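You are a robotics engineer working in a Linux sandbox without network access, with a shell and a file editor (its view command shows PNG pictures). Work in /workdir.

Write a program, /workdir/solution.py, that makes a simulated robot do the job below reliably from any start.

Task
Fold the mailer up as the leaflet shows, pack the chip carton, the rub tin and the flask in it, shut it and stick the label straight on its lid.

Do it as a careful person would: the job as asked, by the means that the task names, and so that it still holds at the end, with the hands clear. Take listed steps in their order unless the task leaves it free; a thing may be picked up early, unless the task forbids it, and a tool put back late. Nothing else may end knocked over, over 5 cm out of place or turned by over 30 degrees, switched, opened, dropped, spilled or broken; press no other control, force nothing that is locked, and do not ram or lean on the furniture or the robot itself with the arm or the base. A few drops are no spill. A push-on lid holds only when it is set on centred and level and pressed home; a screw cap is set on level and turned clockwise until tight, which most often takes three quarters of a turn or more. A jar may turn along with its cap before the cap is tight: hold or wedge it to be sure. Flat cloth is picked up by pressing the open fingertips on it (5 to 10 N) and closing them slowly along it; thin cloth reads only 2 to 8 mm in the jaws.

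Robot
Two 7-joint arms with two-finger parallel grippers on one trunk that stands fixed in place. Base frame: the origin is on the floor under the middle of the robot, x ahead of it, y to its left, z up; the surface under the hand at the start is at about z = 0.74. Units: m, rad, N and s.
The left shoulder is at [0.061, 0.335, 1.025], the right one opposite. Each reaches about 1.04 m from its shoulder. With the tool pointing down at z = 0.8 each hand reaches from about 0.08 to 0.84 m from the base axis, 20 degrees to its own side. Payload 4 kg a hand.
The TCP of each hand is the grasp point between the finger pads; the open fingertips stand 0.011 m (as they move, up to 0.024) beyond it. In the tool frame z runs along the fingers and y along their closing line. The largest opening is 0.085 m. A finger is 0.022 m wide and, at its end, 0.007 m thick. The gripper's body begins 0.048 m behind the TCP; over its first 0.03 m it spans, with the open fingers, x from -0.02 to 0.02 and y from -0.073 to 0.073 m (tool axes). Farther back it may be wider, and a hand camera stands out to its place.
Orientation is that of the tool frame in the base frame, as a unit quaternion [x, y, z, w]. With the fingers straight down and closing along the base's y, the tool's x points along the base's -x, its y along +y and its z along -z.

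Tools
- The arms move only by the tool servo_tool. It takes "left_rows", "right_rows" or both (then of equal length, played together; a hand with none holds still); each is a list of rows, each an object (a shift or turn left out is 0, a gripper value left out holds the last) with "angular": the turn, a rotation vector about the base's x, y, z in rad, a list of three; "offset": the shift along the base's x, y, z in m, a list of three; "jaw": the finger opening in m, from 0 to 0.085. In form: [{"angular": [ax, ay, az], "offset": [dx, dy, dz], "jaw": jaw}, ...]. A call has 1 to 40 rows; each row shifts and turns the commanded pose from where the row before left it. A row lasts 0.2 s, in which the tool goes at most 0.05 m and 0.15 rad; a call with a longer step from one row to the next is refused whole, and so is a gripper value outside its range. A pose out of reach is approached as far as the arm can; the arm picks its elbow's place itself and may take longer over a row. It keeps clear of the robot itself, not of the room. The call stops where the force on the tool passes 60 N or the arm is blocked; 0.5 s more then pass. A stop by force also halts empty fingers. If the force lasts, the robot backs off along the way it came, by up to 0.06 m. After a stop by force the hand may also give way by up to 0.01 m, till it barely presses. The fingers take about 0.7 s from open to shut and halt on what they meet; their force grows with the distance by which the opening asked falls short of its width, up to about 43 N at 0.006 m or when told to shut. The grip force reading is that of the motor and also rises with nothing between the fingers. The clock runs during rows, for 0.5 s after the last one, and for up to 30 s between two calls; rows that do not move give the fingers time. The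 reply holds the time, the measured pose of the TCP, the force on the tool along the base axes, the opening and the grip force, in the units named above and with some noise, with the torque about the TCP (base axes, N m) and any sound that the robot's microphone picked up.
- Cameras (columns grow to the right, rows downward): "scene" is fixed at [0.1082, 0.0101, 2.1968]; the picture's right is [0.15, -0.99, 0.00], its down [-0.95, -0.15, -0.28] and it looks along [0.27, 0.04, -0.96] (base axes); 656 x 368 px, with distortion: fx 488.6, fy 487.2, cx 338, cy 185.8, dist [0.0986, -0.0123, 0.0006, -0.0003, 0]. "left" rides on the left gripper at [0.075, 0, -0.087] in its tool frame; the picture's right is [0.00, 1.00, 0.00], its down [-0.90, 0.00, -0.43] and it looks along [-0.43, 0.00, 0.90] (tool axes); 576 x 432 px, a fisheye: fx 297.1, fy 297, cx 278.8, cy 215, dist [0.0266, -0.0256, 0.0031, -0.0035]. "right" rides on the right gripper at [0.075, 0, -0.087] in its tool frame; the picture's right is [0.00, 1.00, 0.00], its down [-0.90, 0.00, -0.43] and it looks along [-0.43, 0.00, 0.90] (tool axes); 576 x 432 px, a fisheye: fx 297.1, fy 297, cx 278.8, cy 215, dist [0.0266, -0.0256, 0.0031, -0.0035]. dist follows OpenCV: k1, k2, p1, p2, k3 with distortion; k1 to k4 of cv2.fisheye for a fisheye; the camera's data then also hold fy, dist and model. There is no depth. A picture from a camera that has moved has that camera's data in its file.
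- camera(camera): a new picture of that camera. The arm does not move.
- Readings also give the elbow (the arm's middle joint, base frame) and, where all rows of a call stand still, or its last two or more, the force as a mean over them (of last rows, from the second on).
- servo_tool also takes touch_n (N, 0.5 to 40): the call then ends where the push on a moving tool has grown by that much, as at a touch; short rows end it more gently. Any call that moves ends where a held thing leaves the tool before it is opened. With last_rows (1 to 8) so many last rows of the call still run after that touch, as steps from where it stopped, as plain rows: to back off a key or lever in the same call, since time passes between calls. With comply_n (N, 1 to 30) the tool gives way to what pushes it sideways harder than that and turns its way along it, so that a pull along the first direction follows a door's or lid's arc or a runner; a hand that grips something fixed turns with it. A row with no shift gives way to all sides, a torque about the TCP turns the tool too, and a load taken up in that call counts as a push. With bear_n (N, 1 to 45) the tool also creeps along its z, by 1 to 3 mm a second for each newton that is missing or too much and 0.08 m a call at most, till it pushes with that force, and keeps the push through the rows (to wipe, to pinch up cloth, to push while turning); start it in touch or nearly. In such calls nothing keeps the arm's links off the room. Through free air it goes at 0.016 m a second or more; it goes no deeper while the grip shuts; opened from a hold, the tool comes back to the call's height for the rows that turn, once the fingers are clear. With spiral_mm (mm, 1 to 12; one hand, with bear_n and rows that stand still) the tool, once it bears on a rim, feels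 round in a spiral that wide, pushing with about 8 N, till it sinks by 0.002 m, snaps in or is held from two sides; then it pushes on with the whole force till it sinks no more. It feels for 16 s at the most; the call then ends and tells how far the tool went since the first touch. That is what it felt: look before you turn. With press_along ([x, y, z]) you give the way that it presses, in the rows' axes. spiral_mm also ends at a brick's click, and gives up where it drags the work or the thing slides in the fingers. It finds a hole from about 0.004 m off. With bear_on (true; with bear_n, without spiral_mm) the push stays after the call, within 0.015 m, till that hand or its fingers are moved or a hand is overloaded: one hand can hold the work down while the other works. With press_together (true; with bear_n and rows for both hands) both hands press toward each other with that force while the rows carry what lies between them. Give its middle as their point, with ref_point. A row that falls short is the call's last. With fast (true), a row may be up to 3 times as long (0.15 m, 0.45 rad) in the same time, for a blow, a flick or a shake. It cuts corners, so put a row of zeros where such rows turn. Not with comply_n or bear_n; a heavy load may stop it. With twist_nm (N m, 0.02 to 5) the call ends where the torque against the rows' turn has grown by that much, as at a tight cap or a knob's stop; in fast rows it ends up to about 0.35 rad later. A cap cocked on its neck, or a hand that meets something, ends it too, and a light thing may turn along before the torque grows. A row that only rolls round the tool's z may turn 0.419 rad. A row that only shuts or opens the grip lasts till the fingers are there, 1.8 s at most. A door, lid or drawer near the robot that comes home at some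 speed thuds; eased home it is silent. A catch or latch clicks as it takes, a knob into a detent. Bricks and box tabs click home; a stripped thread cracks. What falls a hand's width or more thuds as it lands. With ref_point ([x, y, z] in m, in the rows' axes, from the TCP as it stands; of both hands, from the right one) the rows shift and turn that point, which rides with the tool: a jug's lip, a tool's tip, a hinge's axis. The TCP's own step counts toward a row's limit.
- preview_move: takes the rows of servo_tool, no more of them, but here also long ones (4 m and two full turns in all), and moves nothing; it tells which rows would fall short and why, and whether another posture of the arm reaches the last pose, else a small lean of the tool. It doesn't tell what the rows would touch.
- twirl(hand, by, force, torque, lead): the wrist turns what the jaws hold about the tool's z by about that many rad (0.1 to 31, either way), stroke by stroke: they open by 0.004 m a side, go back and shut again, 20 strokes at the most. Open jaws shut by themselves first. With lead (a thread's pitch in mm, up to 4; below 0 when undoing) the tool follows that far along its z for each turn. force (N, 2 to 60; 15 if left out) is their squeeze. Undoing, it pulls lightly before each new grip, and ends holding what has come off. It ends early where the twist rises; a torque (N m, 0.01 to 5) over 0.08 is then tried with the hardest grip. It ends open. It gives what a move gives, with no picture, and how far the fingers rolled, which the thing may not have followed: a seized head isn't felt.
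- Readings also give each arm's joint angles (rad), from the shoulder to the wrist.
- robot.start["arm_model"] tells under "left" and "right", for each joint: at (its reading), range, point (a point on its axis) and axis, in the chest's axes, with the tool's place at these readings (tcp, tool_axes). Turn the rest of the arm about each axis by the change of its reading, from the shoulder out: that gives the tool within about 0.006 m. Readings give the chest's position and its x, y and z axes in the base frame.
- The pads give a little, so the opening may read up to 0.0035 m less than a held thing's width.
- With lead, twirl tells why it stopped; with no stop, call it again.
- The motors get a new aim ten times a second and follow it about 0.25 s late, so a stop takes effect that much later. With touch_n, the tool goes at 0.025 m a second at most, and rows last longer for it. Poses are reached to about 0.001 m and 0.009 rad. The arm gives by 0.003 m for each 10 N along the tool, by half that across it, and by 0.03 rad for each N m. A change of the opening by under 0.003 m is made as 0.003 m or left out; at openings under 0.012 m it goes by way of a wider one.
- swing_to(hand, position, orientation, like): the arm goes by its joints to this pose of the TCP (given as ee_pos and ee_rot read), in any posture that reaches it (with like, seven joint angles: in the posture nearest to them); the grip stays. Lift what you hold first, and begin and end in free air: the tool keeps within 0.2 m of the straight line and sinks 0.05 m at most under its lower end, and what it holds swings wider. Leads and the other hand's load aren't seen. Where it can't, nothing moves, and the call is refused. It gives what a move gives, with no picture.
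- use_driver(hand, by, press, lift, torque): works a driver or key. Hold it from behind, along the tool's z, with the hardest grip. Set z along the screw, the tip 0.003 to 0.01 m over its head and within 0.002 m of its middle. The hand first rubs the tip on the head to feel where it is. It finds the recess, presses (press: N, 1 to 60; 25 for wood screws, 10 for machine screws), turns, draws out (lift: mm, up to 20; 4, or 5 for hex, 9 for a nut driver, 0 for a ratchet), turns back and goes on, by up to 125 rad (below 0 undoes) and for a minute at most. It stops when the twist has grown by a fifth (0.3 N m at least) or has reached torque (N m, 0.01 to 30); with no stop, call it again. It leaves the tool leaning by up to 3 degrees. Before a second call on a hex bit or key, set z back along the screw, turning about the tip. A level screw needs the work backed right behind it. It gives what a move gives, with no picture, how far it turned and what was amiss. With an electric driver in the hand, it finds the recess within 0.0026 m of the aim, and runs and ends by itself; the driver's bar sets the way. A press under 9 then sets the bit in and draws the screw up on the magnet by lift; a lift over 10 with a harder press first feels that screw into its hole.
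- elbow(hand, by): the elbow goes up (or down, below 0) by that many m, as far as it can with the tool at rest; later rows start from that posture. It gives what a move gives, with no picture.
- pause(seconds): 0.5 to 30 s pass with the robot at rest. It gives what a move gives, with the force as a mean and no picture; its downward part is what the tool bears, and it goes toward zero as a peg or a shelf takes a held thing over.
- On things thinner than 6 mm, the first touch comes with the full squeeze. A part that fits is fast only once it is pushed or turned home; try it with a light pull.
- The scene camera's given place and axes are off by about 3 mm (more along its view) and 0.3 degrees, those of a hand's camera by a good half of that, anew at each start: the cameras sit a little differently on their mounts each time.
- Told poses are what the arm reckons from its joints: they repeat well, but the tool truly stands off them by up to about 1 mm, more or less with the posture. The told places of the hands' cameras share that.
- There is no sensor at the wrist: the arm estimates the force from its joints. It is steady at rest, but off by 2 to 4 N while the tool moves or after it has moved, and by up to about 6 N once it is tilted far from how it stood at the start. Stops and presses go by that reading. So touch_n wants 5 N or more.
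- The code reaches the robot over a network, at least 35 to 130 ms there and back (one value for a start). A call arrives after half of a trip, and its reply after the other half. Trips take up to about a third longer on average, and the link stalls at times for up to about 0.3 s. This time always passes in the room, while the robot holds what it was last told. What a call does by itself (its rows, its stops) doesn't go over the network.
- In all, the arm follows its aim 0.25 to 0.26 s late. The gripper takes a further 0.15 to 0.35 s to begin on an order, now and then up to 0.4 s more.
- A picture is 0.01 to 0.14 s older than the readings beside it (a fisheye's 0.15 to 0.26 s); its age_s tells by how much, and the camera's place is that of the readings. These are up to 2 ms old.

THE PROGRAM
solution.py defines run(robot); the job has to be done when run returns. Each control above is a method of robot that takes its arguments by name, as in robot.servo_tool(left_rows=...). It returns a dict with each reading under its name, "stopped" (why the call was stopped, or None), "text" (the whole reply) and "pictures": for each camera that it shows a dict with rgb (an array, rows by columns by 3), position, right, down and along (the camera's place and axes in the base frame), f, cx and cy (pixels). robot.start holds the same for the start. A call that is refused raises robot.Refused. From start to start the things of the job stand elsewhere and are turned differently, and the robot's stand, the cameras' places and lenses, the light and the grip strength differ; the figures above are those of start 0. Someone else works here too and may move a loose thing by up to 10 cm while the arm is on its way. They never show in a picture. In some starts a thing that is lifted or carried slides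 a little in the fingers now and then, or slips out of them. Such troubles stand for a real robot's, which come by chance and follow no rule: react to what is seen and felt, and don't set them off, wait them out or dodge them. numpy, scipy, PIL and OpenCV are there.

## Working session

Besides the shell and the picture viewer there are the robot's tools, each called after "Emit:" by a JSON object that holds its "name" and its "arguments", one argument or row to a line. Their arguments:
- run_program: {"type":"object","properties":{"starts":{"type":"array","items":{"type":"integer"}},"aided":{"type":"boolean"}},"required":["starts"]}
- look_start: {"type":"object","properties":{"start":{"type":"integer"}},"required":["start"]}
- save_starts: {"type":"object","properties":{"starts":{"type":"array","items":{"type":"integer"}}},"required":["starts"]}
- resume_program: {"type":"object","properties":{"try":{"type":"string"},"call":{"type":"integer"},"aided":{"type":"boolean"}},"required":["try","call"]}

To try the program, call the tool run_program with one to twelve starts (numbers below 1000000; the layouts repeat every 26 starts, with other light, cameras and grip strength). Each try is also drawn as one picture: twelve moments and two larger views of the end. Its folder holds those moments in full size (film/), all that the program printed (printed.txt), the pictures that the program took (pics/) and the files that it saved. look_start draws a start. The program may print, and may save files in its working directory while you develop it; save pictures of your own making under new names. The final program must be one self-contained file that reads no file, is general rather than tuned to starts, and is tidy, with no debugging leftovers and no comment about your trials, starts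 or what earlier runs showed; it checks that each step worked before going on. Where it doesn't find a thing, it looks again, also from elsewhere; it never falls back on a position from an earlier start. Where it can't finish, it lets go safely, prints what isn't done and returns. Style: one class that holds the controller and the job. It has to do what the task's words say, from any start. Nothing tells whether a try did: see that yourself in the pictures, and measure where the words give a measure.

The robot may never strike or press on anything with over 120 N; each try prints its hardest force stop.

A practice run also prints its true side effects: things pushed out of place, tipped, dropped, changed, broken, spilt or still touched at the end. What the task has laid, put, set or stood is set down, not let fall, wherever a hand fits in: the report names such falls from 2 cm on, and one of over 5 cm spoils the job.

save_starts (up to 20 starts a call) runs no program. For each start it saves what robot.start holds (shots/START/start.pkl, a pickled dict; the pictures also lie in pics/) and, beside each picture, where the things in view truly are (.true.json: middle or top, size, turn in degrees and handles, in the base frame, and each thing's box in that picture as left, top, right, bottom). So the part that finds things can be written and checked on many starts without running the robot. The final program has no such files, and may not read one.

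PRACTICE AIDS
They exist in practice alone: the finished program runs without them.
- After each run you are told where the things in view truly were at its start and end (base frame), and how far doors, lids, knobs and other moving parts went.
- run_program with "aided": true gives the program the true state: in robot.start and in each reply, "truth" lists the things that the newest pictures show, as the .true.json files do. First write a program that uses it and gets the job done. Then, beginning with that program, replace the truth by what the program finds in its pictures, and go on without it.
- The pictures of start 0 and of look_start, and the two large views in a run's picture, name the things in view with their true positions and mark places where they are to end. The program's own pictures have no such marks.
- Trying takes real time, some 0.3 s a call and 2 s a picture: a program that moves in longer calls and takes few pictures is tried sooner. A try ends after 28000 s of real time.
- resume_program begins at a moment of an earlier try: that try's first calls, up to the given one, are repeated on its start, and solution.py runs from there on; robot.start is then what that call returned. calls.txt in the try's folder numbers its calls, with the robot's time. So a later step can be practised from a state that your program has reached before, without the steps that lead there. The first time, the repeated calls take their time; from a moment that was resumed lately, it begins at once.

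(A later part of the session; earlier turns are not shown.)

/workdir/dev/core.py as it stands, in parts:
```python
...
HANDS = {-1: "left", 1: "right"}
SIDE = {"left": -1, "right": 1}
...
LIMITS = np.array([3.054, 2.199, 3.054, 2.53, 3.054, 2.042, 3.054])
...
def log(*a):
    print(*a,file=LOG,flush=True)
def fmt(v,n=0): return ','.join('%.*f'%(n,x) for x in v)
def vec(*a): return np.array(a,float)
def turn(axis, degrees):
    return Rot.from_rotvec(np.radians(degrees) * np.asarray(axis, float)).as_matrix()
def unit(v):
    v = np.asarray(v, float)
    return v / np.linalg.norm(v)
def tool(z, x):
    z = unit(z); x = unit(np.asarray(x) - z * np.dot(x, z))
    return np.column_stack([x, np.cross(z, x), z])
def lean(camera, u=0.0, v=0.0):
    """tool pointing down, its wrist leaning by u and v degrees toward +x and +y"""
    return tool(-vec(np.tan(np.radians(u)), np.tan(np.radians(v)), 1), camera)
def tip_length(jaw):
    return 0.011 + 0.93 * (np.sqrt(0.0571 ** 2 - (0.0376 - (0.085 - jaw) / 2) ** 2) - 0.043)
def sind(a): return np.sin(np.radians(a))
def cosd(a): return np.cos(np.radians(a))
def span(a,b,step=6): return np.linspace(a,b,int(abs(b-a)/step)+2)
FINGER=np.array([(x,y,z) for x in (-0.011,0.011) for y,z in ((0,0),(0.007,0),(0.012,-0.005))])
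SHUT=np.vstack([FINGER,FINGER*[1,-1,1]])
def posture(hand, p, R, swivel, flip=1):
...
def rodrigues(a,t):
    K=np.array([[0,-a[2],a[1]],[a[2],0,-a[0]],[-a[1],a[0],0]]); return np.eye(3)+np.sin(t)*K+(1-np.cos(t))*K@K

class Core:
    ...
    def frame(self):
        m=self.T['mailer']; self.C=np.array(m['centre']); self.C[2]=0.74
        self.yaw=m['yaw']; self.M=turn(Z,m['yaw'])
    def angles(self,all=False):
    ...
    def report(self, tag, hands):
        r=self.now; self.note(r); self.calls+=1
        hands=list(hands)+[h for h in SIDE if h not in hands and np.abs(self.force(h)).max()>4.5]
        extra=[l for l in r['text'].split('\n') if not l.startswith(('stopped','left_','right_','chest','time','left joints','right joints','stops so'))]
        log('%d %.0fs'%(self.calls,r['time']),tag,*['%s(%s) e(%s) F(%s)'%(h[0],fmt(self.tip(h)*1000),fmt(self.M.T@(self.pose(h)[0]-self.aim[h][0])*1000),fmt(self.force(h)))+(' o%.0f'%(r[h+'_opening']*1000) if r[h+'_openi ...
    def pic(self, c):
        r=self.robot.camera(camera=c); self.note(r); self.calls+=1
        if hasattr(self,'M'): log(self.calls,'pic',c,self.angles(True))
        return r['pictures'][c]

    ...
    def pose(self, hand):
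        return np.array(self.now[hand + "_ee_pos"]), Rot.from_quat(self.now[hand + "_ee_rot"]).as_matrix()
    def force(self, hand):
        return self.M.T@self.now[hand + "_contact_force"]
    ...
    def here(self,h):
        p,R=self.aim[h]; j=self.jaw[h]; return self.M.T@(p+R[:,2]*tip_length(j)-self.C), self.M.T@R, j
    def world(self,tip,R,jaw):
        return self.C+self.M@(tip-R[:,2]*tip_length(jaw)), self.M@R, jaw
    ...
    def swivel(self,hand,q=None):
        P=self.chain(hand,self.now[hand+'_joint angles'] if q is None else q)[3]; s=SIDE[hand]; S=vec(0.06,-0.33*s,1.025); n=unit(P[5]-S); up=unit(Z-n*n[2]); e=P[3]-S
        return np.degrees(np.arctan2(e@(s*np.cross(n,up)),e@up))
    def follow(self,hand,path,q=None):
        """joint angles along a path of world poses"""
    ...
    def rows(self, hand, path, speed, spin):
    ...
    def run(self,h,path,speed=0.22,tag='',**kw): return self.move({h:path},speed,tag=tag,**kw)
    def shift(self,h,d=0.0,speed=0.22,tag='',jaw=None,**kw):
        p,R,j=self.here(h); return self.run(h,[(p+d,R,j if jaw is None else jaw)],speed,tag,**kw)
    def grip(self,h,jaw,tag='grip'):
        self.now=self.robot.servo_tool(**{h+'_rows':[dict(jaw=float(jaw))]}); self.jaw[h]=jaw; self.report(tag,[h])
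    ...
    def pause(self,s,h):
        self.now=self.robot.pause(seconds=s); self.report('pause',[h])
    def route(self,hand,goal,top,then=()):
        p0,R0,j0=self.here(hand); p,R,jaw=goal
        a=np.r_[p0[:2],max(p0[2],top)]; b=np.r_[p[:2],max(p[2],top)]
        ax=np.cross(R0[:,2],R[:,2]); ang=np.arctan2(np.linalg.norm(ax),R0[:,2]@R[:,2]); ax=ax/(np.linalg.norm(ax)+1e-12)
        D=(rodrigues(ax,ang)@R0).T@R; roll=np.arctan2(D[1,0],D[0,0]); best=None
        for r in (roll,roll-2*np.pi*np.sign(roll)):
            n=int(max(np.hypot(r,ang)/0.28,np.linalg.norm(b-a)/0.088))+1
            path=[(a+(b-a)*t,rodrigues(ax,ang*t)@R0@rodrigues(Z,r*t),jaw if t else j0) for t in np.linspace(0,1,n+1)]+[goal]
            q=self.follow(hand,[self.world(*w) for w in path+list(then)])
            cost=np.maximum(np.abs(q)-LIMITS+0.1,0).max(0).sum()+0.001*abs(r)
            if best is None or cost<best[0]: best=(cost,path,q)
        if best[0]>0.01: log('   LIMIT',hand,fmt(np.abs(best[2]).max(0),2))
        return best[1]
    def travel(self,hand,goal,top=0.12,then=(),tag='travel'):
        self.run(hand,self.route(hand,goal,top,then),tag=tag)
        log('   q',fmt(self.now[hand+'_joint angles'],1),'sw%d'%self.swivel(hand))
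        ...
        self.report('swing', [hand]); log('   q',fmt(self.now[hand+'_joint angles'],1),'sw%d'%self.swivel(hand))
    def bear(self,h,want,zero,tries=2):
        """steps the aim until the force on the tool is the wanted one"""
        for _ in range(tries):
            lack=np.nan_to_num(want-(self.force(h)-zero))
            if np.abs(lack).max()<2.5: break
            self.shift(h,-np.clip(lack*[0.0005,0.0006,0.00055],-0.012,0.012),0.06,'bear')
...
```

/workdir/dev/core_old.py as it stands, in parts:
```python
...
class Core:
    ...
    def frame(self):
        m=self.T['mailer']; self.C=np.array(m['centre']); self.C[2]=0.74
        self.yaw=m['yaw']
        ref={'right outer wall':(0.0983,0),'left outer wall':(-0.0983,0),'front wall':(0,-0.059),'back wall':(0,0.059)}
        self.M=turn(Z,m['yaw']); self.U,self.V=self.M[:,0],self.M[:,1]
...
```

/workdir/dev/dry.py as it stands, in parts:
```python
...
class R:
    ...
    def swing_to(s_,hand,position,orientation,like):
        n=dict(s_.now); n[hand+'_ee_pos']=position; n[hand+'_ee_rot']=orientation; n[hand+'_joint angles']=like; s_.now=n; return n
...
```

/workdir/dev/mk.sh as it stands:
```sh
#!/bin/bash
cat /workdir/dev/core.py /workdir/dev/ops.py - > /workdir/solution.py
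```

View /workdir/runs/028_start17/film.png

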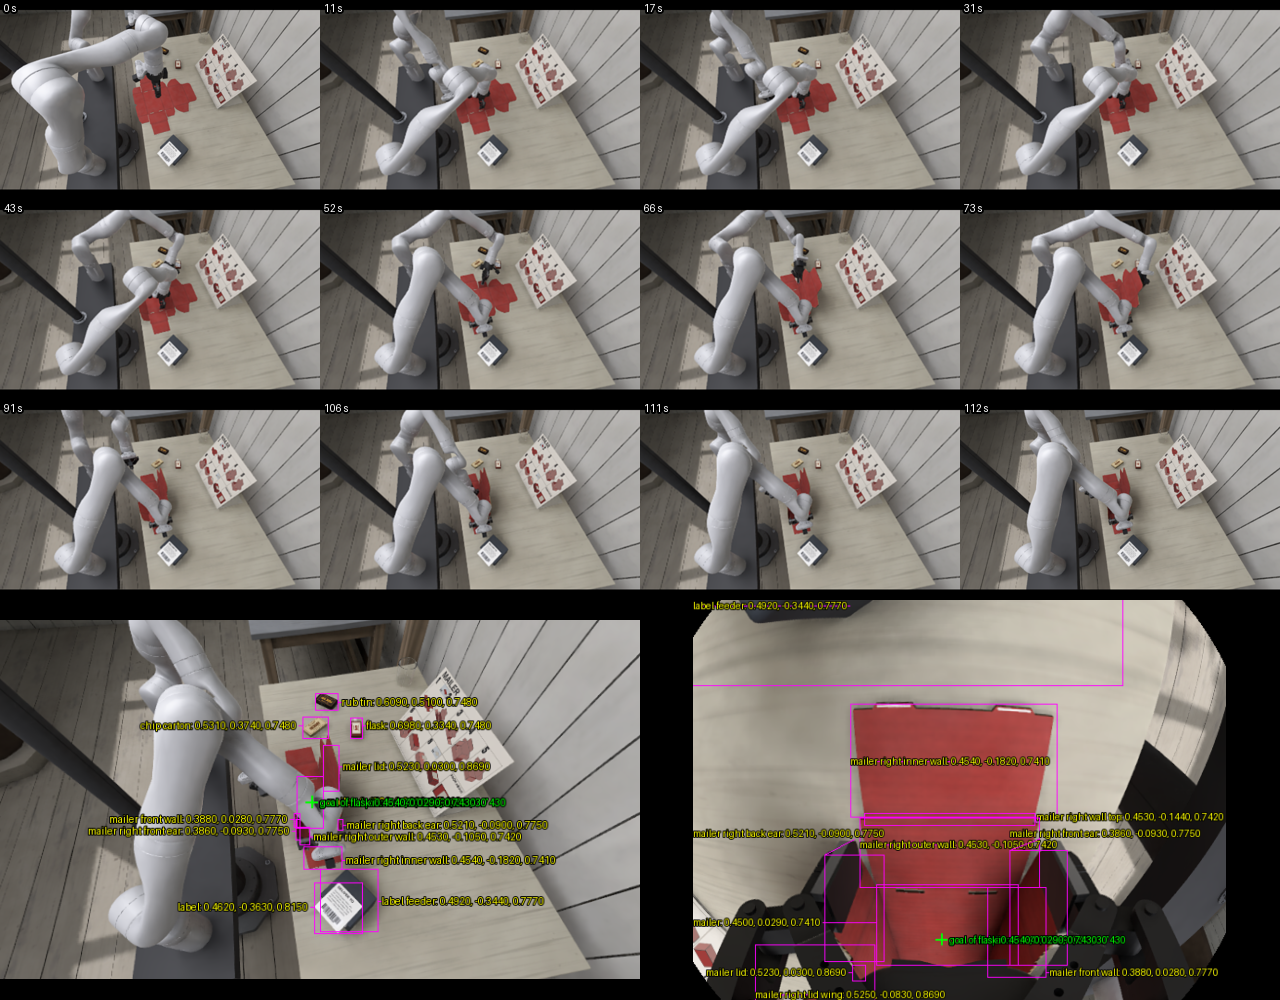

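```bash
cd /workdir; cat >> dev/core.py <<'E'

def mirrored(half): return half+[(-u,v) for u,v in half[::-1]]
def panels():
    """name: (parent, point on the crease, direction away from it, outline), all in the flat blank"""
    P={'base':(None,None,None,mirrored([(0.0983,-0.059),(0.0983,0.059)])),
       'front':('base',(0,-0.059),-Y,mirrored([(0.096,-0.059),(0.096,-0.1293)])),
       'back':('base',(0,0.059),Y,mirrored([(0.096,0.059),(0.096,0.1301)])),
       'lid':('back',(0,0.1301),Y,mirrored([(0.088,0.1301),(0.088,0.2446)])),
       'tuck':('lid',(0,0.2446),Y,mirrored([(0.083,0.2446),(0.083,0.285),(0.076,0.302),(0.06,0.3085)]))}
    for s,side in HANDS.items():
        f=lambda pts,t=1:[(s*u,t*v) for u,v in pts]
        strip=lambda a,b,va,vb:f([(a,-va),(b,-vb),(b,vb),(a,va)])
        for t,wall in ((-1,'front'),(1,'back')):
            P[f'{side} {wall} ear']=(wall,(s*0.095,0),s*X,f([(0.095,0.1275),(0.125,0.125),(0.149,0.112),(0.149,0.066),(0.145,0.062),(0.095,0.062)],t))
        P[side+' outer']=('base',(s*0.0983,0),s*X,strip(0.0983,0.1693,0.0603,0.0603))
        P[side+' top']=(side+' outer',(s*0.1693,0),s*X,strip(0.1693,0.1762,0.0603,0.0563))
        P[side+' inner']=(side+' top',(s*0.1762,0),s*X,strip(0.1762,0.2445,0.0563,0.053))
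        P[side+' wing']=('lid',(s*0.087,0),s*X,f([(0.087,0.132),(0.105,0.138),(0.127,0.153),(0.148,0.181),(0.148,0.216),(0.087,0.237)]))
    return P
PANELS=panels()
def fold(angles):
    """name: (rotation, shift) that takes a panel from the flat blank to its place"""
    out={}
    for name,(parent,point,away,_) in PANELS.items():
        if parent is None: out[name]=np.eye(3),np.zeros(3); continue
        R,t=out[parent]; h=vec(*point,0.0015); r=rodrigues(np.cross(away,Z),np.radians(angles.get(name,0)))
        out[name]=R@r,t+R@(h-r@h)
    return out
E
cat > dev/clear.py <<'E'
import os; _d=os.getcwd(); os.chdir('/tmp')
exec(open('/workdir/dev/core.py').read()); exec(open('/workdir/dev/ops.py').read()); os.chdir(_d)
from scipy.spatial import cKDTree
from functools import lru_cache
def slab(z0,z1,x,y,step=0.003):
    """surface points; x(z),y(z) give intervals; z from the TCP"""
    pts=[]
    for z in np.linspace(z0,z1,int(abs(z1-z0)/step)+2):
        (a,b),(c,d)=x(z),y(z); xs=np.linspace(a,b,int((b-a)/step)+2); ys=np.linspace(c,d,int((d-c)/step)+2)
        g=np.array([(u,v,z) for u in xs for v in ys]); 
        pts.append(g if z in(z0,z1) else g[(g[:,0]==a)|(g[:,0]==b)|(g[:,1]==c)|(g[:,1]==d)])
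    return np.vstack(pts)
def cyl(z0,z1,r): return np.array([(r*np.cos(a),r*np.sin(a),z) for z in np.arange(z1,z0,0.004) for a in np.arange(0,6.28,0.1)])
FIX={'body':np.vstack([cyl(-0.1,-0.31,0.045)[lambda: 0] if 0 else cyl(-0.13,-0.31,0.045),cyl(-0.085,-0.13,0.038)]),
 'box':slab(-0.082,-0.12,lambda z:(-0.055,-0.03),lambda z:(-0.02,0.02)),
 'cam':np.vstack([slab(-0.083,-0.115,lambda z:(0.068,0.1),lambda z:(-0.015,0.015)),slab(-0.13,-0.16,lambda z:(0.03,0.075),lambda z:(-0.045,0.045),0.005)])}
@lru_cache(None)
def gripper(j):
    t=tip_length(j); w=0.055+0.018*j/0.085; m=[1,-1,1]
    f=slab(t,t-0.037,lambda z:(-0.011,0.011),lambda z:(j/2,j/2+np.interp(t-z,[0,0.005],[0.007,0.012])),0.002)
    xs=lambda z:np.interp(-z,[0.013,0.045,0.06],[0.013,0.015,0.019])*np.array([-1,1])
    l=slab(t-0.037,-0.085,xs,lambda z:(j/2*np.interp(-z,[0.037-t,0.048,0.0485],[1,0.4,0]),np.interp(-z,[0.037-t,0.058,0.075,0.085],[j/2+0.012,w,w,0.04])))
    return dict(FIX,f1=f,f2=f*m,link=np.vstack([l,l*m]))
RES=0.001; MAP={}
for n,p in PANELS.items():
    im=np.zeros((900,900),np.uint8); cv2.fillPoly(im,[np.round((np.array(p[3])+0.45)/RES*16).astype(np.int32)],1,shift=4)
    MAP[n]=cv2.distanceTransform(1-im,cv2.DIST_L2,5)*RES
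def cloud(w):
    tip,R,j=w; p=tip-R[:,2]*tip_length(j); return {k:v@R.T+p for k,v in gripper(round(j,3)).items()}
def check(tag,path,angles,other=None,limit=0.006):
    """angles: dict or list of dicts"""
    worst={}
    tree=cKDTree(np.vstack(list(cloud(other).values()))) if other is not None else None
    for i,w in enumerate(path):
        F=fold(angles[i] if isinstance(angles,list) else angles)
        for part,pts in cloud(w).items():
            d={'table':pts[:,2].min()}
            if tree is not None: d['hand']=tree.query(pts[::5],distance_upper_bound=0.1)[0].min()-0.025
            for n,(R,t) in F.items():
                q=(pts-t)@R; ij=np.clip(np.round((q[:,:2]+0.45)/RES).astype(int),0,899)
                a=MAP[n][ij[:,1],ij[:,0]]; b=np.abs(q[:,2]-0.0015)-0.0015
                inside=a==0
                x=np.where(inside,b,np.hypot(a,np.maximum(b,0))).min()
                if x<0 and inside.any():
                    near=np.hypot(a,b)<0.004; x=-min(0.0015+0*x,1)-0.001*(inside&(b<0.001)).sum()**0.5*0 if (q[inside&(b<0.004),2]>0.003).any() and (q[inside&(b<0.004),2]<0).any() else x
                d[n]=x
            for n,x in d.items():
                if x<limit: worst.setdefault((part,n),[]).append((x,i))
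    print(tag,len(path),'; '.join('%s/%s %.0f@%d(%d-%d)'%(a,b,min(v)[0]*1000,min(v)[1],v[0][1],v[-1][1]) for (a,b),v in worst.items()))
E
cat >> dev/ops.py <<'E'

def against(hinge,out,up,angle,length,overlap,R,shape=SHUT):
    """tip place at which the fingers touch the underside of a flap that is turned from out toward up"""
    e=out*cosd(angle)+up*sind(angle); n=out*sind(angle)-up*cosd(angle); f=-R[:,2]
    if f@n>=0 or f@e<0.3: return hinge+(length-overlap)*e+(0.0015+(shape@R.T@-n).max())*n
    g=unit(e*(f@e)+n*(f@n)); m=unit(n-g*(n@g)); edge=hinge+length*e+0.0015*n
    side=(shape@R.T@-m).max()
    return edge+side*m-g*min(overlap,(edge[2]+side*m[2]-0.005)/max(g[2],1e-6))
def shove_path(hinge,out,length,overlap,R,a0,a1):
    return [(against(hinge,out,Z,a,length,overlap,R(a)),R(a),0.0) for a in span(a0,a1)]

def handle_pose(s,jaw=0.0): return (vec(s*0.05,-0.059,0.044),lean(s*X,s*20),jaw)
def handle(c,s):
    h=HANDS[s]; p,R,j=handle_pose(s,0.045)
    c.travel(h,(p-0.045*R[:,2]-0.003*Y,R,j),0.13); c.run(h,[(p-0.003*Y,R,j)],0.1,'down')
    c.run(h,[(p,R,0.003)],0.03,'close'); c.grip(h,0.0)
def unhandle(c,s):
    h=HANDS[s]; c.grip(h,0.03); c.shift(h,-0.06*c.here(h)[1][:,2],tag='up')

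def back_ear_path(s,a0,a1,wall=86):
    hinge=vec(s*0.095,0.059+0.024*cosd(wall),0.024)
    R=lambda a: lean(s*X,s*np.interp(a,[0,45,90,130,160],[40,35,15,5,0]),-np.interp(a,[0,45,90,130,160],[0,10,14,20,22]))
    return [(against(hinge,s*X,-Y,a,0.054,0.013,R(a)),R(a),0.0) for a in span(a0,a1,8)]
def front_ear_path(s,a0,a1):
    hinge=vec(s*0.095,-0.059,0.036)
    R=lambda a: lean(s*X,s*np.interp(a,[0,90,160],[10,10,8]),np.interp(a,[0,45,130,160],[-8,0,8,10]))
    return [(against(hinge,s*X,Y,a,0.054,0.013,R(a)),R(a),0.0) for a in span(a0,a1,8)]
def ears(c,s,to=158):
    h=HANDS[s]
    path=back_ear_path(s,-22,to); p,R,j=path[0]
    c.travel(h,(p+0.05*s*X+0.008*Y+0.02*Z,R,j),0.12,path)
    c.run(h,[(p+0.008*Y,R,j)]+path,0.09,'back ear'); c.pause(4,h)
    c.run(h,back_ear_path(s,to,75),0.1,'ease')
    path=front_ear_path(s,-22,to); p,R,j=path[0]
    c.travel(h,(p-0.01*Y,R,j),0.085)
    c.run(h,path,0.09,'front ear'); c.pause(4,h)
    c.run(h,front_ear_path(s,to,75),0.1,'ease')
E
cat > /tmp/t.py <<'E'
exec(open('/workdir/dev/clear.py').read())
A={'front':90,'back':86}
check('handle',[handle_pose(1,0.045),handle_pose(1,0.003)],A)
check('back ear',back_ear_path(-1,-22,158),[dict(A,**{'left back ear':a}) for a in span(-22,158,8)],handle_pose(1,0.003))
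A['left back ear']=90
check('front ear',front_ear_path(-1,-22,158),[dict(A,**{'left front ear':a}) for a in span(-22,158,8)],handle_pose(1,0.003))
E
python /tmp/t.py; tail -4 runs/028_start17/calls.txt
```

```text
handle 2 f1/front -0@1(1-1); f2/front 0@1(1-1); link/front 3@1(1-1)
back ear 24 f2/left back ear -1@2(0-19); link/left back ear 5@3(0-3); f1/left back ear 0@15(10-23); link/left wing 1@11(11-12)
front ear 24 f1/left front ear -0@14(0-18); f2/left front ear -0@15(10-23)
40 110.2 s servo_tool
41 111.4 s servo_tool
42 111.5 s camera
43 111.7 s camera
```

```bash
cd /workdir; python - <<'E'
s=open('dev/ops.py').read()
s=s.replace("[0,10,14,20,22]","[0,13,18,21,22]")
s=s.replace("def handle_pose(s,jaw=0.0): return (vec(s*0.05,-0.059,0.044),lean(s*X,s*20),jaw)","def handle_pose(s,jaw=0.0): return (vec(s*0.05,-0.0605,0.044),lean(s*X,s*20,-2),jaw)")
s+='''
def fork(hinge,out,up,angle,length,overlap,R,toward,jaw):
    """pose in which the finger that is away from toward touches the underside of the flap"""
    k=np.sign(R[:,1]@toward); y=k*R[:,1]
    return against(hinge,out,up,angle,length,overlap,R,FINGER*[1,-k,1]),y
def chain_angles(t):
    a=np.interp(t,[0,20,60,118],[0,12,42,90]); return a,(t-a)/2,(t-a)/2
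def chain_path(s,t0,t1):
    out=s*X; path=[]; e=lambda a: out*cosd(a)+Z*sind(a)
    for t in span(t0,t1,7):
        a,b,_=chain_angles(t); hinge=vec(s*0.0983,0,0.0015)+0.071*e(a)+0.0069*e(a+b)
        R=lean(-Y,s*np.interp(t,[20,60,100],[22,15,0]),-6)
        pad,y=fork(hinge,out,Z,t,0.0683,np.interp(t,[60,130],[0.02,0.026]),R,out,0)
        if t<170: jaw=np.interp(t,[20,50,120],[0.012,0.012,0.07])
        else: jaw=min(0.07,np.interp(t,[185,220],[0.12,0.1005])-s*pad[0])
        path.append((pad+y*jaw/2,R,jaw))
    return path
def lift_chain(c,s):
    h=HANDS[s]; out=s*X; R=lean(-Y,s*3,-6); hinge=vec(s*0.0983,0,0)
    def P(a,press,z=-0.0008): return (hinge+(0.1462-press)*(out*cosd(a)+Z*sind(a))+0.006*out+z*Z,R,0.0)
    press=lambda a: np.interp(a,[0,8,25],[0.003,0.004,0.008])
    c.travel(h,P(0,-0.007,0.006),0.1,chain_path(s,20,270))
    c.run(h,[P(0,-0.007),P(0,0.003)],0.03,'press')
    c.run(h,[P(a,press(a)) for a in span(1,16,2)],0.04,'prise')
    c.run(h,[P(a,press(a)) for a in span(18,45,3)],0.06,'prise')
    c.run(h,[P(a,press(a)) for a in span(45,22,5)]+[P(22,-0.016)],0.08,'off')
def roll_chain(c,s):
    h=HANDS[s]; p,R,j=chain_path(s,20,21)[0]
    c.run(h,[(p+0.02*s*X+0.01*Z,R,j),(p+0.02*s*X,R,j)],0.1,'behind')
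    for a,b in ((20,80),(80,125),(125,180),(180,225),(225,268)): c.run(h,chain_path(s,a,b),0.08,'roll%d'%b)
    c.run(h,[(vec(s*0.095,0,0.03),c.here(h)[1],0.012)],0.03); c.grip(h,0.0); c.pause(1,h)
    c.grip(h,0.025); c.shift(h,0.07*Z)
'''
open('dev/ops.py','w').write(s)
E
cat > /tmp/t.py <<'E'
exec(open('/workdir/dev/clear.py').read())
A={'front':88,'back':86}
check('back ear',back_ear_path(-1,-22,158),[dict(A,**{'left back ear':a}) for a in span(-22,158,8)],handle_pose(1,0.003))
A['left back ear']=A['left front ear']=90
P=chain_path(-1,20,268)
check('chain',P,[dict(A,**dict(zip(('left outer','left top','left inner'),chain_angles(t)))) for t in span(20,268,7)],handle_pose(1,0.003))
print([ (fmt(p*1000),round(j*1000)) for p,R,j in P[::3]])
E
python /tmp/t.py
dev/mk.sh <<'E'
def run(robot):
    c=Core(robot); c.pic('scene'); c.frame()
    c.travel('left',(vec(-0.22,-0.02,0.16),lean(-X),0.0),0.12)
    handle(c,1); c.pic('left'); ears(c,-1); c.shift('left',0.08*Z); c.pic('left'); lift_chain(c,-1); roll_chain(c,-1); c.pic('left'); c.pic('scene')
E
python dev/dry.py 17 && grep -E "LIMIT|OVER|   q" /tmp/log.txt
```

```text
back ear 24 f2/left back ear -1@2(0-19); link/left back ear 5@3(0-4); f1/left back ear 0@15(10-23); link/left wing 4@11(11-11)
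chain 37 f2/left inner -0@9(0-36); f1/left outer 1@30(28-36); f1/left top 1@30(28-36); f1/left front ear 4@30(29-36); f1/left back ear 4@30(29-36); link/left outer -0@35(31-36); link/left top 1@34(31-36); link/left inner 1@36(35-36); f2/left front ear 5@36(36-36); f2/left back ear 5@36(36-36); f2/left top 4@36(36-36); link/left front ear 6@36(36-36)
[('-248,0,15', 12), ('-231,0,57', 12), ('-205,0,90', 21), ('-175,-0,112', 39), ('-144,0,124', 56), ('-116,0,120', 70), ('-100,0,109', 70), ('-90,0,93', 70), ('-85,0,76', 69), ('-81,0,60', 55), ('-81,0,46', 39), ('-87,0,36', 27), ('-94,0,30', 12)]
   q -0.0,0.3,-0.3,2.0,0.1,0.9,-2.0 sw7
   q 0.7,0.5,0.2,2.1,-0.8,0.5,-1.3 sw-4
   q -0.6,0.9,-0.6,1.8,-0.4,0.6,-1.1 sw26
   LIMIT left 0.43,0.86,1.44,2.44,1.54,0.83,2.77
   q -0.3,0.9,-1.2,2.4,1.5,0.8,2.5 sw49
   OVER left [-2.6  -1.08 -1.78 -0.11 -1.53 -0.98  0.23]
   OVER left [-2.63 -1.08 -1.78 -0.48 -1.93 -0.98  0.23]
   OVER left [-2.56 -1.21 -1.61 -0.52 -2.04 -0.96  0.28]
   LIMIT left 0.86,0.94,1.45,2.25,1.15,1.08,3.33
   OVER left [-2.38 -1.26 -1.61 -0.28 -1.9  -0.96  0.28]
   q -0.4,0.7,-0.7,2.2,1.2,0.4,1.9 sw25
```

```bash
cd /workdir; cat > /tmp/t.py <<'E'
exec(open('/workdir/dev/clear.py').read())
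def W(w,C,yaw=-90):
    M=turn(Z,yaw); tip,R,j=w; return vec(*C,0.74)+M@(tip-R[:,2]*tip_length(j)),M@R
def tab(tag,path,C=(0.46,0.03),h='left'):
    for sw in (-10,10,30,50):
        q=np.array([posture(h,*W(w,C),np.radians(sw)) for w in path])
        print(tag,sw,'j7',fmt(np.unwrap(q[:,6]),1),'| j6',fmt(q[:,5],1),'| j4max %.2f'%q[:,3].max())
tab('chain',[(vec(-0.25,0,0),lean(-Y,-3,-6),0)]+chain_path(-1,20,268)[::7])
tab('back',back_ear_path(-1,-22,158)[::4])
tab('front',front_ear_path(-1,-22,158)[::4])
E
python /tmp/t.py
```

```text
chain -10 j7 -2.6,-2.0,-2.7,-3.4,-3.5,-3.5,-3.4 | j6 0.3,0.7,0.7,0.7,0.7,0.6,0.5 | j4max 2.13
chain 10 j7 2.6,3.8,3.0,2.4,2.3,2.2,2.2 | j6 0.3,0.4,0.5,0.7,0.7,0.6,0.5 | j4max 2.13
chain 30 j7 2.0,2.9,2.4,2.0,1.9,1.8,1.8 | j6 0.5,0.4,0.6,0.9,0.9,0.8,0.7 | j4max 2.13
chain 50 j7 1.8,2.4,2.1,1.8,1.7,1.6,1.6 | j6 0.9,0.6,0.9,1.1,1.1,1.1,1.0 | j4max 2.13
back -10 j7 -0.6,-0.5,-0.2,-0.1,-0.2,-1.4 | j6 1.0,1.0,0.8,0.5,0.2,0.0 | j4max 2.21
back 10 j7 -0.9,-0.7,-0.3,0.0,2.4,2.7 | j6 0.8,0.7,0.5,0.2,0.1,0.3 | j4max 2.21
back 30 j7 -1.2,-1.2,-0.9,-3.3,-3.6,-3.6 | j6 0.6,0.5,0.2,0.2,0.5,0.7 | j4max 2.21
back 50 j7 -1.7,-1.8,-2.3,-3.2,-3.5,-3.6 | j6 0.6,0.5,0.3,0.5,0.8,1.0 | j4max 2.21
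front -10 j7 -0.8,-1.0,-1.2,-1.3,-1.5,-1.6 | j6 0.3,0.4,0.5,0.7,0.7,0.8 | j4max 2.35
front 10 j7 -2.5,-2.1,-1.9,-1.9,-1.9,-2.0 | j6 0.1,0.2,0.4,0.5,0.7,0.7 | j4max 2.35
front 30 j7 3.0,3.3,3.7,3.8,3.9,3.9 | j6 0.4,0.4,0.5,0.6,0.7,0.8 | j4max 2.35
front 50 j7 2.9,3.1,3.4,3.5,3.5,3.6 | j6 0.8,0.8,0.8,0.9,0.9,1.0 | j4max 2.35
```

```bash
cd /workdir; python - <<'E'
s=open('dev/core.py').read()
a=s.index("    def route(self"); b=s.index("    def bear(self")
s=s[:a]+'''    def strain(self,hand,q):
        """how far the joint angles of a motion come into their margins"""
        over=np.maximum(np.abs(q)-LIMITS+[0.2,0.1,0.2,0.06,0.3,0.08,0.3],0).max(0).sum()+max(0,0.3-q[:,3].min())
        sw=[self.swivel(hand,x) for x in q[::3]]
        return over+max(0,-22-min(sw),max(sw)-68)/60
    def routes(self,start,goal,top):
        (p0,R0,j0),(p,R,jaw)=start,goal
        a=np.r_[p0[:2],max(p0[2],top)]; b=np.r_[p[:2],max(p[2],top)]
        ax=np.cross(R0[:,2],R[:,2]); ang=np.arctan2(np.linalg.norm(ax),R0[:,2]@R[:,2]); ax=ax/(np.linalg.norm(ax)+1e-12)
        D=(rodrigues(ax,ang)@R0).T@R; roll=np.arctan2(D[1,0],D[0,0])
        for r in (roll,roll-2*np.pi*np.sign(roll)):
            if abs(r)>5.6: continue
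            n=int(max(np.hypot(r,ang)/0.28,np.linalg.norm(b-a)/0.088))+1
            yield [(a+(b-a)*t,rodrigues(ax,ang*t)@R0@rodrigues(Z,r*t),jaw if t else j0) for t in np.linspace(0,1,n+1)]+[goal]
    def best_route(self,hand,start,q,goal,top,then):
        tried=[(self.strain(hand,self.follow(hand,[self.world(*w) for w in path+list(then)],q))+0.0005*len(path),path) for path in self.routes(start,goal,top)]
        return min(tried,key=lambda t:t[0])
    def travel(self,hand,goal,top=0.12,then=(),tag='travel'):
        then=list(then)[::2]
        cost,path=self.best_route(hand,self.here(hand),None,goal,top,then)
        if cost>0.05:
            s=SIDE[hand]; spot=vec(s*0.27,-0.04,0.17); R=tool(-Z,goal[1][:,0]*[1,1,0]+1e-3*X); options=[]
            for sw in (25,40,10,55,-5):
                for roll in (0,60,-60):
                    rest=(spot,turn(Z,roll)@R,self.jaw[hand]); q=posture(hand,*self.world(*rest)[:2],np.radians(sw))
                    if q is not None: options.append((self.best_route(hand,rest,q,goal,top,then)[0]+0.0003*abs(sw-25),rest,q))
            better,rest,q=min(options,key=lambda t:t[0])
            log('   cost %.2f, via rest %.2f sw%d'%(cost,better,self.swivel(hand,q)))
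            if better<cost-0.04:
                ways=[]
                for roll in (0,45,-45,90,-90,180):
                    for way in self.routes(self.here(hand),(spot,turn(Z,roll)@rest[1],rest[2]),top):
                        j=self.follow(hand,[self.world(*w) for w in way]); ways.append((10*self.strain(hand,j)+np.abs(j[-1]-q).max(),way))
                self.run(hand,min(ways,key=lambda t:t[0])[1],tag='to rest')
                self.swing(hand,rest,q)
                path=self.best_route(hand,self.here(hand),None,goal,top,then)[1]
        self.run(hand,path,tag=tag)
        log('   q',fmt(self.now[hand+'_joint angles'],1),'sw%d'%self.swivel(hand))
    def swing(self, hand, goal, q):
        p,R,_=self.world(*goal)
        self.now = self.robot.swing_to(hand=hand, position=p.tolist(), orientation=Rot.from_matrix(R).as_quat().tolist(), like=q.tolist())
        self.aim[hand] = (p, R)
        self.report('swing', [hand])
'''+s[b:]
s=s.replace("hands=list(hands)+[h for h in SIDE if h not in hands and np.abs(self.force(h)).max()>4.5]","""seen=self.__dict__.setdefault('seen',{h:np.zeros(3) for h in SIDE})
        hands=list(hands)+[h for h in SIDE if h not in hands and np.abs(self.force(h)-seen[h]).max()>4]
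        for h in hands: seen[h]=self.force(h)""")
open('dev/core.py','w').write(s)
s=open('dev/ops.py').read()
s=s.replace("R=lambda a: lean(s*X,s*np.interp(a,[0,90,160],[10,10,8]),np.interp(a,[0,45,130,160],[-8,0,8,10]))","R=lambda a: lean(-Y,s*np.interp(a,[0,90,160],[5,8,5]),np.interp(a,[0,45,130,160],[-8,0,6,8]))")
s=s.replace("c.travel(h,(p-0.01*Y,R,j),0.085)","c.shift(h,0.07*Z); c.travel(h,(p-0.01*Y,R,j),0.1,path)")
open('dev/ops.py','w').write(s)
E
cat > /tmp/r.py <<'E'
def run(robot):
    c=Core(robot); c.pic('scene'); c.frame()
    c.travel('left',(vec(-0.22,-0.02,0.16),lean(-X),0.0),0.12)
    handle(c,1); c.pic('left'); ears(c,-1); c.shift('left',0.08*Z); c.pic('left'); lift_chain(c,-1); roll_chain(c,-1); c.pic('left'); c.pic('scene')
E
dev/mk.sh < /tmp/r.py; time python dev/dry.py 17 && grep -E "LIMIT|OVER|   q|cost" /tmp/log.txt
cat > /tmp/t.py <<'E'
exec(open('/workdir/dev/clear.py').read())
A={'front':88,'back':86,'left back ear':90}
check('front ear',front_ear_path(-1,-22,158),[dict(A,**{'left front ear':a}) for a in span(-22,158,8)],handle_pose(1,0.003))
E
python /tmp/t.py
```

```text
   q -0.0,0.3,-0.3,2.0,0.1,0.9,-2.0 sw7
   q 0.7,0.5,0.2,2.1,-0.8,0.5,-1.3 sw-4
   q -0.6,0.9,-0.6,1.8,-0.4,0.6,-1.1 sw26
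   q -0.0,0.6,-0.9,2.4,1.3,0.5,1.1 sw27
   q -0.5,0.8,-0.9,2.2,1.3,0.6,1.7 sw35
front ear 24 f1/left front ear -1@1(0-23); f2/left front ear -1@4(0-23)
real	0m0.737s
user	0m0.761s
sys	0m0.074s
```

Emit:
{"name": "resume_program", "arguments": {
  "try": "028_start17",
  "call": 41,
  "aided": true
}}

```text
start 17: the program ran to its end; ended at 200 s after 37 calls; force stops 0; side effects: wm box front is still touched; picture: runs/029_start17/film.png
truly, at the start (base frame, m): mailer middle [0.435, 0.029, 0.741], turned -86.0 degrees; chip carton middle [0.531, 0.374, 0.748], turned 33.0 degrees; mailer inside top [0.439, 0.03, 0.743], turned -86.0 degrees; rub tin middle [0.609, 0.51, 0.748], turned 135.0 degrees; flask middle [0.698, 0.334, 0.748], turned 78.0 degrees; label middle [0.462, -0.363, 0.815], turned -58.0 degrees; mailer left inner wall middle [0.419, 0.24, 0.741], turned to 0.0 degrees (shut 90.0, open 0.0); mailer left wall top middle [0.421, 0.202, 0.741], turned to 0.0 degrees (shut 90.0, open 0.0); mailer left outer wall middle [0.424, 0.163, 0.741], turned to -0.0 degrees (shut 90.0, open 0.0); mailer left back ear middle [0.518, 0.158, 0.741], turned to 0.0 degrees (shut 90.0, open 0.0); mailer right outer wall middle [0.445, -0.104, 0.741], turned to -0.0 degrees (shut 90.0, open 0.0); mailer right wall top middle [0.448, -0.143, 0.741], turned to 0.0 degrees (shut 90.0, open 0.0); mailer right inner wall middle [0.451, -0.181, 0.741], turned to 0.0 degrees (shut 90.0, open 0.0); mailer right back ear middle [0.537, -0.085, 0.741], turned to 0.0 degrees (shut 90.0, open 0.0); mailer left front ear middle [0.333, 0.143, 0.741], turned to -0.0 degrees (shut 90.0, open 0.0); mailer right front ear middle [0.351, -0.099,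 0.741], turned to -0.0 degrees (shut 90.0, open 0.0)
truly, at the end (base frame, m): mailer middle [0.456, 0.004, 0.742], turned -91.0 degrees; chip carton middle [0.531, 0.374, 0.748], turned 33.0 degrees; mailer inside top [0.46, 0.004, 0.743], turned -91.0 degrees; rub tin middle [0.609, 0.51, 0.748], turned 135.0 degrees; flask middle [0.698, 0.334, 0.748], turned 78.0 degrees; label middle [0.462, -0.363, 0.815], turned -58.0 degrees; mailer front wall middle [0.396, 0.005, 0.777], turned to 87.8 degrees (shut 90.0, open 0.0); mailer right front ear middle [0.39, -0.116, 0.776], turned to -9.8 degrees (shut 90.0, open 0.0); mailer left lid wing middle [0.528, 0.108, 0.871], turned to 47.9 degrees (shut 90.0, open 0.0); mailer left front ear middle [0.393, 0.126, 0.776], turned to -9.8 degrees (shut 90.0, open 0.0); mailer left back ear middle [0.504, 0.113, 0.78], turned to 54.6 degrees (shut 90.0, open 0.0); mailer left outer wall middle [0.458, 0.138, 0.742], turned to 0.4 degrees (shut 90.0, open 0.0); mailer right outer wall middle [0.454, -0.13, 0.742], turned to 0.3 degrees (shut 90.0, open 0.0); mailer left wall top middle [0.459, 0.177, 0.742], turned to 0.8 degrees (shut 90.0, open 0.0); mailer back wall middle [0.523, 0.003, 0.776], turned to 76.7 degrees (shut 90.0, open 0.0); mailer left inner wall middle [0.46, 0.215, 0.743], turned to 0.9 degrees (shut 90.0, open 0.0)
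truly, parts that move: mailer left inner wall turns from 90 (shut) to 0 (open) degrees: 0 at the start, 0 to 1.2 on the way, 0.9 at the end; mailer left wall top turns from 90 (shut) to 0 (open) degrees: 0 at the start, -0.1 to 1.2 on the way, 0.8 at the end; mailer left outer wall turns from 90 (shut) to 0 (open) degrees: -0 at the start, -0 to 0.6 on the way, 0.4 at the end; mailer left back ear turns from 90 (shut) to 0 (open) degrees: 0 at the start, -30.8 to 96.1 on the way, 54.6 at the end; mailer right outer wall turns from 90 (shut) to 0 (open) degrees: -0 at the start, -1 to 0.3 on the way, 0.3 at the end; mailer right wall top turns from 90 (shut) to 0 (open) degrees: 0 at the start, -0.8 to 0 on the way, -0.5 at the end; mailer right inner wall turns from 90 (shut) to 0 (open) degrees: 0 at the start, -0.1 to 1 on the way, 0.5 at the end; mailer right back ear turns from 90 (shut) to 0 (open) degrees: 0 at the start, -29.1 to 0.2 on the way, -12 at the end
```

```bash
/workdir/dev/L
```

```text
/workdir/runs/029_start17
1 pic scene bw=84 fw=85 lfe=-10 rbe=-12 rfe=-10
2 117s travel l(-219,-21,160) e(0,-1,0) F(2,-0,-2)  | 
   q 0.3,0.3,0.1,1.9,-0.1,0.9,-1.7 sw-1
3 119s travel r(65,-65,85) e(-1,0,-1) F(0,-1,1) o45  | 
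   q 1.0,0.5,0.7,2.1,-1.1,0.7,-1.1 sw-18
4 121s down r(50,-63,43) e(-0,0,-1) F(-1,-0,2) o45  | 
5 122s close r(50,-61,43) e(-0,-0,-1) F(-1,-1,2) o3  | fw=88
6 128s grip r(50,-61,43) e(-0,-0,-1) F(-1,-0,2) o3  | 
7 pic left bw=83 fw=88 lfe=-10? rbe=-12 rfe=-10
8 130s travel l(-181,102,44) e(1,-0,0) F(-2,2,2)  | lbe=-4
   q -0.3,0.9,-0.1,1.7,-0.8,0.9,-0.8 sw7
   resumed after: stopped in row 26 (right hand): the held thing left the tool
10 137s back ear l(-76,27,25) e(-15,-5,2) F(-2,-0,1)  | bw=75 lbe=95 llw=85 M(27,7,1) y-3 t0
11 142s pause l(-76,27,25) e(-14,-5,1) F(-2,-0,1)  | M(26,7,1) y-3 t0
12 145s ease l(-132,20,26) e(-14,-4,2) F(1,0,1)  | bw=78 lbe=55 llw=48 M(25,6,1) y-2 t0
13 146s  l(-131,19,96) e(-13,-5,2) F(-2,1,0)  | M(25,6,1) y-2 t0
14 155s travel l(-140,-102,38) e(-13,-4,1) F(-1,1,0)  | M(25,6,1) y-2 t0
   q 0.2,0.5,-0.4,2.4,1.2,0.2,1.5 sw12
15 160s front ear l(-76,-32,37) e(-14,-4,1) F(-0,1,-0)  | M(25,6,1) y-2 t0
16 165s pause l(-76,-32,38) e(-13,-3,2) F(-0,0,-0)  | M(25,6,1) y-2 t0
17 168s ease l(-134,-26,38) e(-14,-4,2) F(1,1,-1)  | M(25,6,1) y-2 t0
18 169s  l(-133,-26,118) e(-13,-4,2) F(0,1,-2)  | M(25,6,1) y-2 t0
19 pic left bw=77 fw=88 lbe=55 lfe=-10 llw=48 rbe=-12? rfe=-10 M(25,6,1) y-2 t0
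20 171s travel l(-270,-3,8) e(-13,-4,2) F(-1,1,-0)  | M(25,6,1) y-2 t0
   q -0.5,0.7,-0.7,2.2,1.1,0.4,2.1 sw25
21 172s press l(-261,-3,2) e(-14,-4,3) F(-3,1,2)  | M(25,6,1) y-2 t0
22 175s prise l(-252,-3,40) e(-14,-4,2) F(-0,1,-3)  | M(25,6,1) y-2 t0
23 178s prise l(-215,-3,99) e(-14,-4,2) F(-1,1,-2)  | M(25,6,1) y-2 t0
24 180s off l(-268,-3,62) e(-13,-4,2) F(1,0,-0)  | M(25,6,1) y-2 t0
25 181s behind l(-281,-3,17) e(-13,-4,2) F(-1,2,1) o12  | M(25,6,1) y-2 t0
26 184s roll80 l(-192,-3,112) e(-13,-4,2) F(-1,1,1) o37  | M(25,6,1) y-2 t0
27 187s roll125 l(-127,-3,121) e(-13,-4,2) F(-1,-0,0) o69  | M(25,6,1) y-2 t0
28 189s roll180 l(-99,-4,82) e(-14,-4,2) F(-1,1,1) o69  | M(25,6,1) y-2 t0
29 191s roll225 l(-93,-3,49) e(-13,-4,2) F(1,1,1) o40  | M(25,6,1) y-2 t0
30 193s roll268 l(-108,-3,33) e(-14,-3,2) F(2,0,0) o12  | M(25,6,1) y-2 t0
31 194s  l(-108,-3,32) e(-14,-3,2) F(2,-0,0) o12  | M(25,6,1) y-2 t0
32 196s grip l(-109,-3,33) e(-14,-4,2) F(2,0,0)  | M(25,6,1) y-2 t0
33 197s pause l(-109,-3,33) e(-14,-4,2) F(2,0,0)  | M(25,6,1) y-2 t0
34 198s grip l(-109,-3,33) e(-14,-4,2) F(2,0,-0) o25  | M(25,6,1) y-2 t0
35 200s  l(-109,-4,103) e(-14,-4,2) F(0,-0,-1) o25  | M(25,6,1) y-2 t0
36 pic left bw=77 fw=88 lbe=55 lfe=-10 llw=48 rbe=-12? rfe=-10 M(25,6,1) y-2 t0
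37 pic scene bw=77 fw=88 lbe=55 lfe=-10 llw=48 rbe=-12? rfe=-10 M(25,6,1) y-2 t0
```

View /workdir/runs/029_start17/film.png

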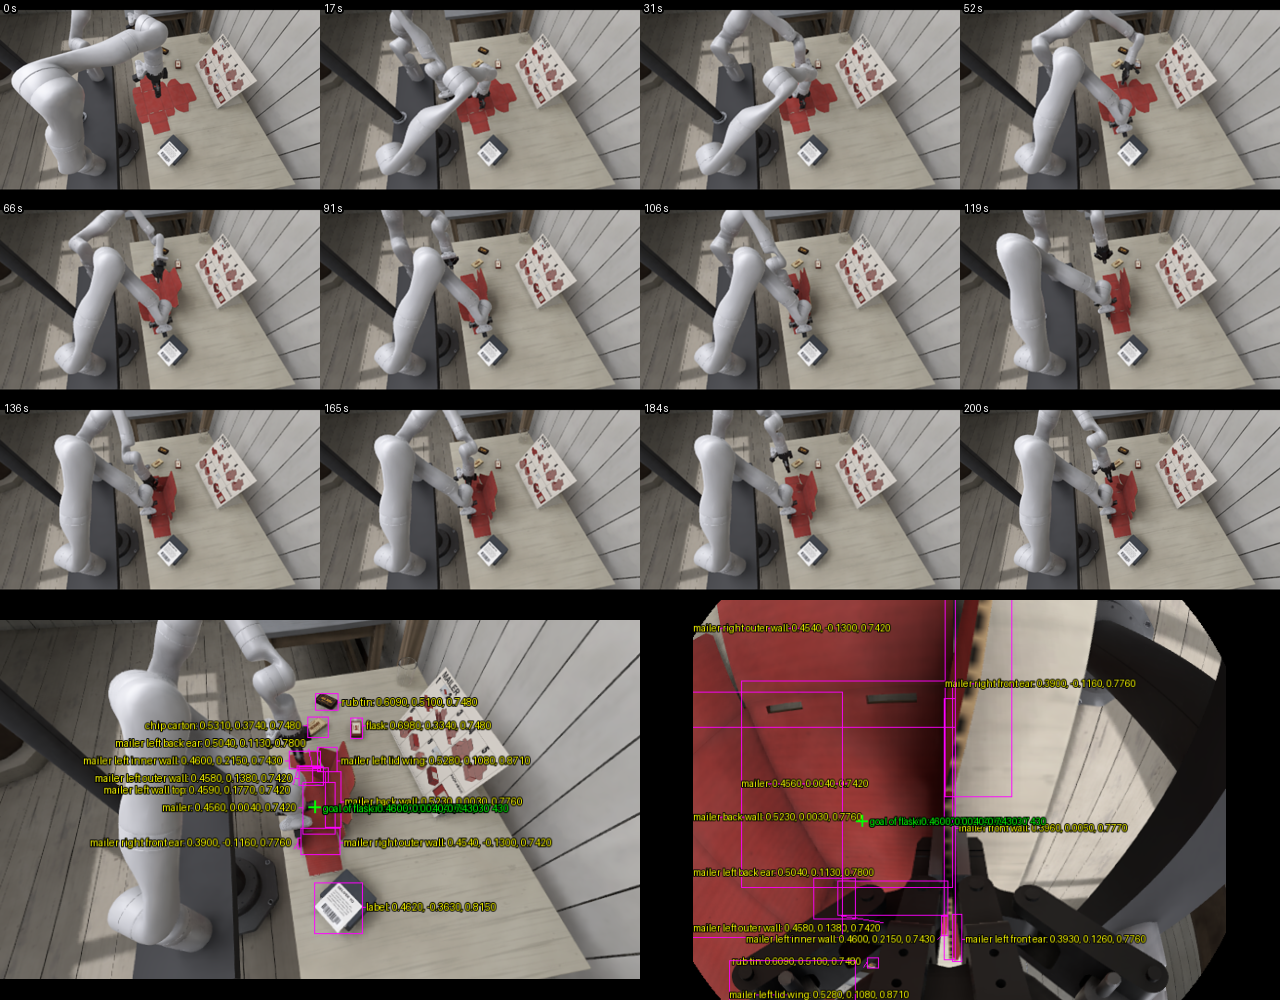

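```bash
cd /workdir; ls runs/029_start17/pics runs/029_start17/film; head -12 runs/029_start17/calls.txt; tail -40 runs/029_start17/calls.txt | head -14
```

```text
runs/029_start17/film:
00_0s.png
01_17s.png
02_31s.png
03_52s.png
04_66s.png
05_91s.png
06_106s.png
07_119s.png
08_136s.png
09_165s.png
10_184s.png
11_200s.png

runs/029_start17/pics:
059_scene.json
059_scene.png
067_left.json
067_left.png
083_left.json
083_left.png
103_left.json
103_left.png
104_scene.json
104_scene.png
1 2.6 s servo_tool
2 3.7 s servo_tool
3 4.5 s servo_tool
4 5.3 s servo_tool
5 9.2 s servo_tool
6 10.6 s servo_tool
7 11.4 s servo_tool
8 12.2 s servo_tool
9 15.2 s servo_tool
10 17.4 s servo_tool
11 22.1 s servo_tool
12 25.1 s servo_tool
39 109.2 s servo_tool
40 110.2 s servo_tool
41 111.4 s servo_tool
42 111.5 s camera
43 117.4 s servo_tool
44 119.4 s servo_tool
45 120.6 s servo_tool
46 122.0 s servo_tool
47 127.6 s servo_tool
48 127.7 s camera
49 130.2 s servo_tool
50 136.2 s servo_tool
51 137.1 s servo_tool
52 141.7 s pause
```

```bash
cd /workdir; python - <<'E'
s=open('dev/core.py').read()
s=s.replace("""(' o%.0f'%(r[h+'_opening']*1000) if r[h+'_opening']>0.0005 else '')""","""(' o%.0f'%(r[h+'_opening']*1000) if r[h+'_opening']>0.0005 else '')+(' g%.0f'%r[h+'_gripper_force'] if r[h+'_opening']>0.0005 and r[h+'_gripper_force']>2 else '')""")
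s=s.replace("""                i+=int(re.search(r'row (\\d+)',self.now['stopped']).group(1)); bad=False; continue""","""                i+=int(re.search(r'row (\\d+)',self.now['stopped']).group(1)); bad=False
                for h,r in rows.items():
                    p,R=self.aim[h]
                    for row in r[i:][::-1]: p,R=p-row['offset'],Rot.from_rotvec(row.get('angular',[0,0,0])).as_matrix().T@R
                    p1,R1=self.pose(h); r.insert(i,dict(offset=np.clip(p-p1,-0.028,0.028).tolist(),angular=np.clip(Rot.from_matrix(R@R1.T).as_rotvec(),-0.085,0.085).tolist()))
                n+=1; continue""")
open('dev/core.py','w').write(s)
s=open('dev/ops.py').read()
s=s.replace("c.run(h,[(p,R,0.003)],0.03,'close'); c.grip(h,0.0)","c.run(h,[(p,R,0.02)],0.03,'close'); c.grip(h,0.0)")
s=s.replace("R=lambda a: lean(s*X,s*np.interp(a,[0,45,90,130,160],[40,35,15,5,0]),-np.interp(a,[0,45,90,130,160],[0,13,18,21,22]))","R=lambda a: lean(s*X,s*np.interp(a,[0,60,95,130,160],[45,45,32,15,5]),-np.interp(a,[0,45,90,130,160],[0,20,24,24,24]))")
open('dev/ops.py','w').write(s)
E
cat > /tmp/t.py <<'E'
exec(open('/workdir/dev/clear.py').read())
for bw in (83,90):
  A={'front':88,'back':bw}
  check('back ear',back_ear_path(-1,-22,158),[dict(A,**{'left back ear':a}) for a in span(-22,158,8)],handle_pose(1,0.003),0.02)
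E
python /tmp/t.py
```

```text
back ear 24 f1/table 16@0(0-16); f1/left back ear 0@15(0-23); f2/table 14@10(0-22); f2/left back ear -2@0(0-23); link/left back ear 6@3(0-23); f2/left outer 11@10(2-20); f1/left outer 13@6(3-19); link/left front ear 1@18(12-23); f2/base 15@17(15-23); f1/base 18@17(16-22); link/front 2@19(16-23); f1/back 19@23(23-23)
back ear 24 f1/table 16@0(0-16); f1/left back ear -1@23(0-23); f2/table 14@10(0-22); f2/left back ear 0@14(0-23); link/left back ear 6@0(0-23); f2/left outer 11@10(2-20); f1/left outer 13@6(3-19); link/left front ear 1@18(12-23); link/left wing 7@23(12-23); f2/base 15@17(15-23); f1/base 18@17(16-22); link/front 2@19(16-23); link/lid 7@23(20-23); f1/back 16@23(23-23)
```

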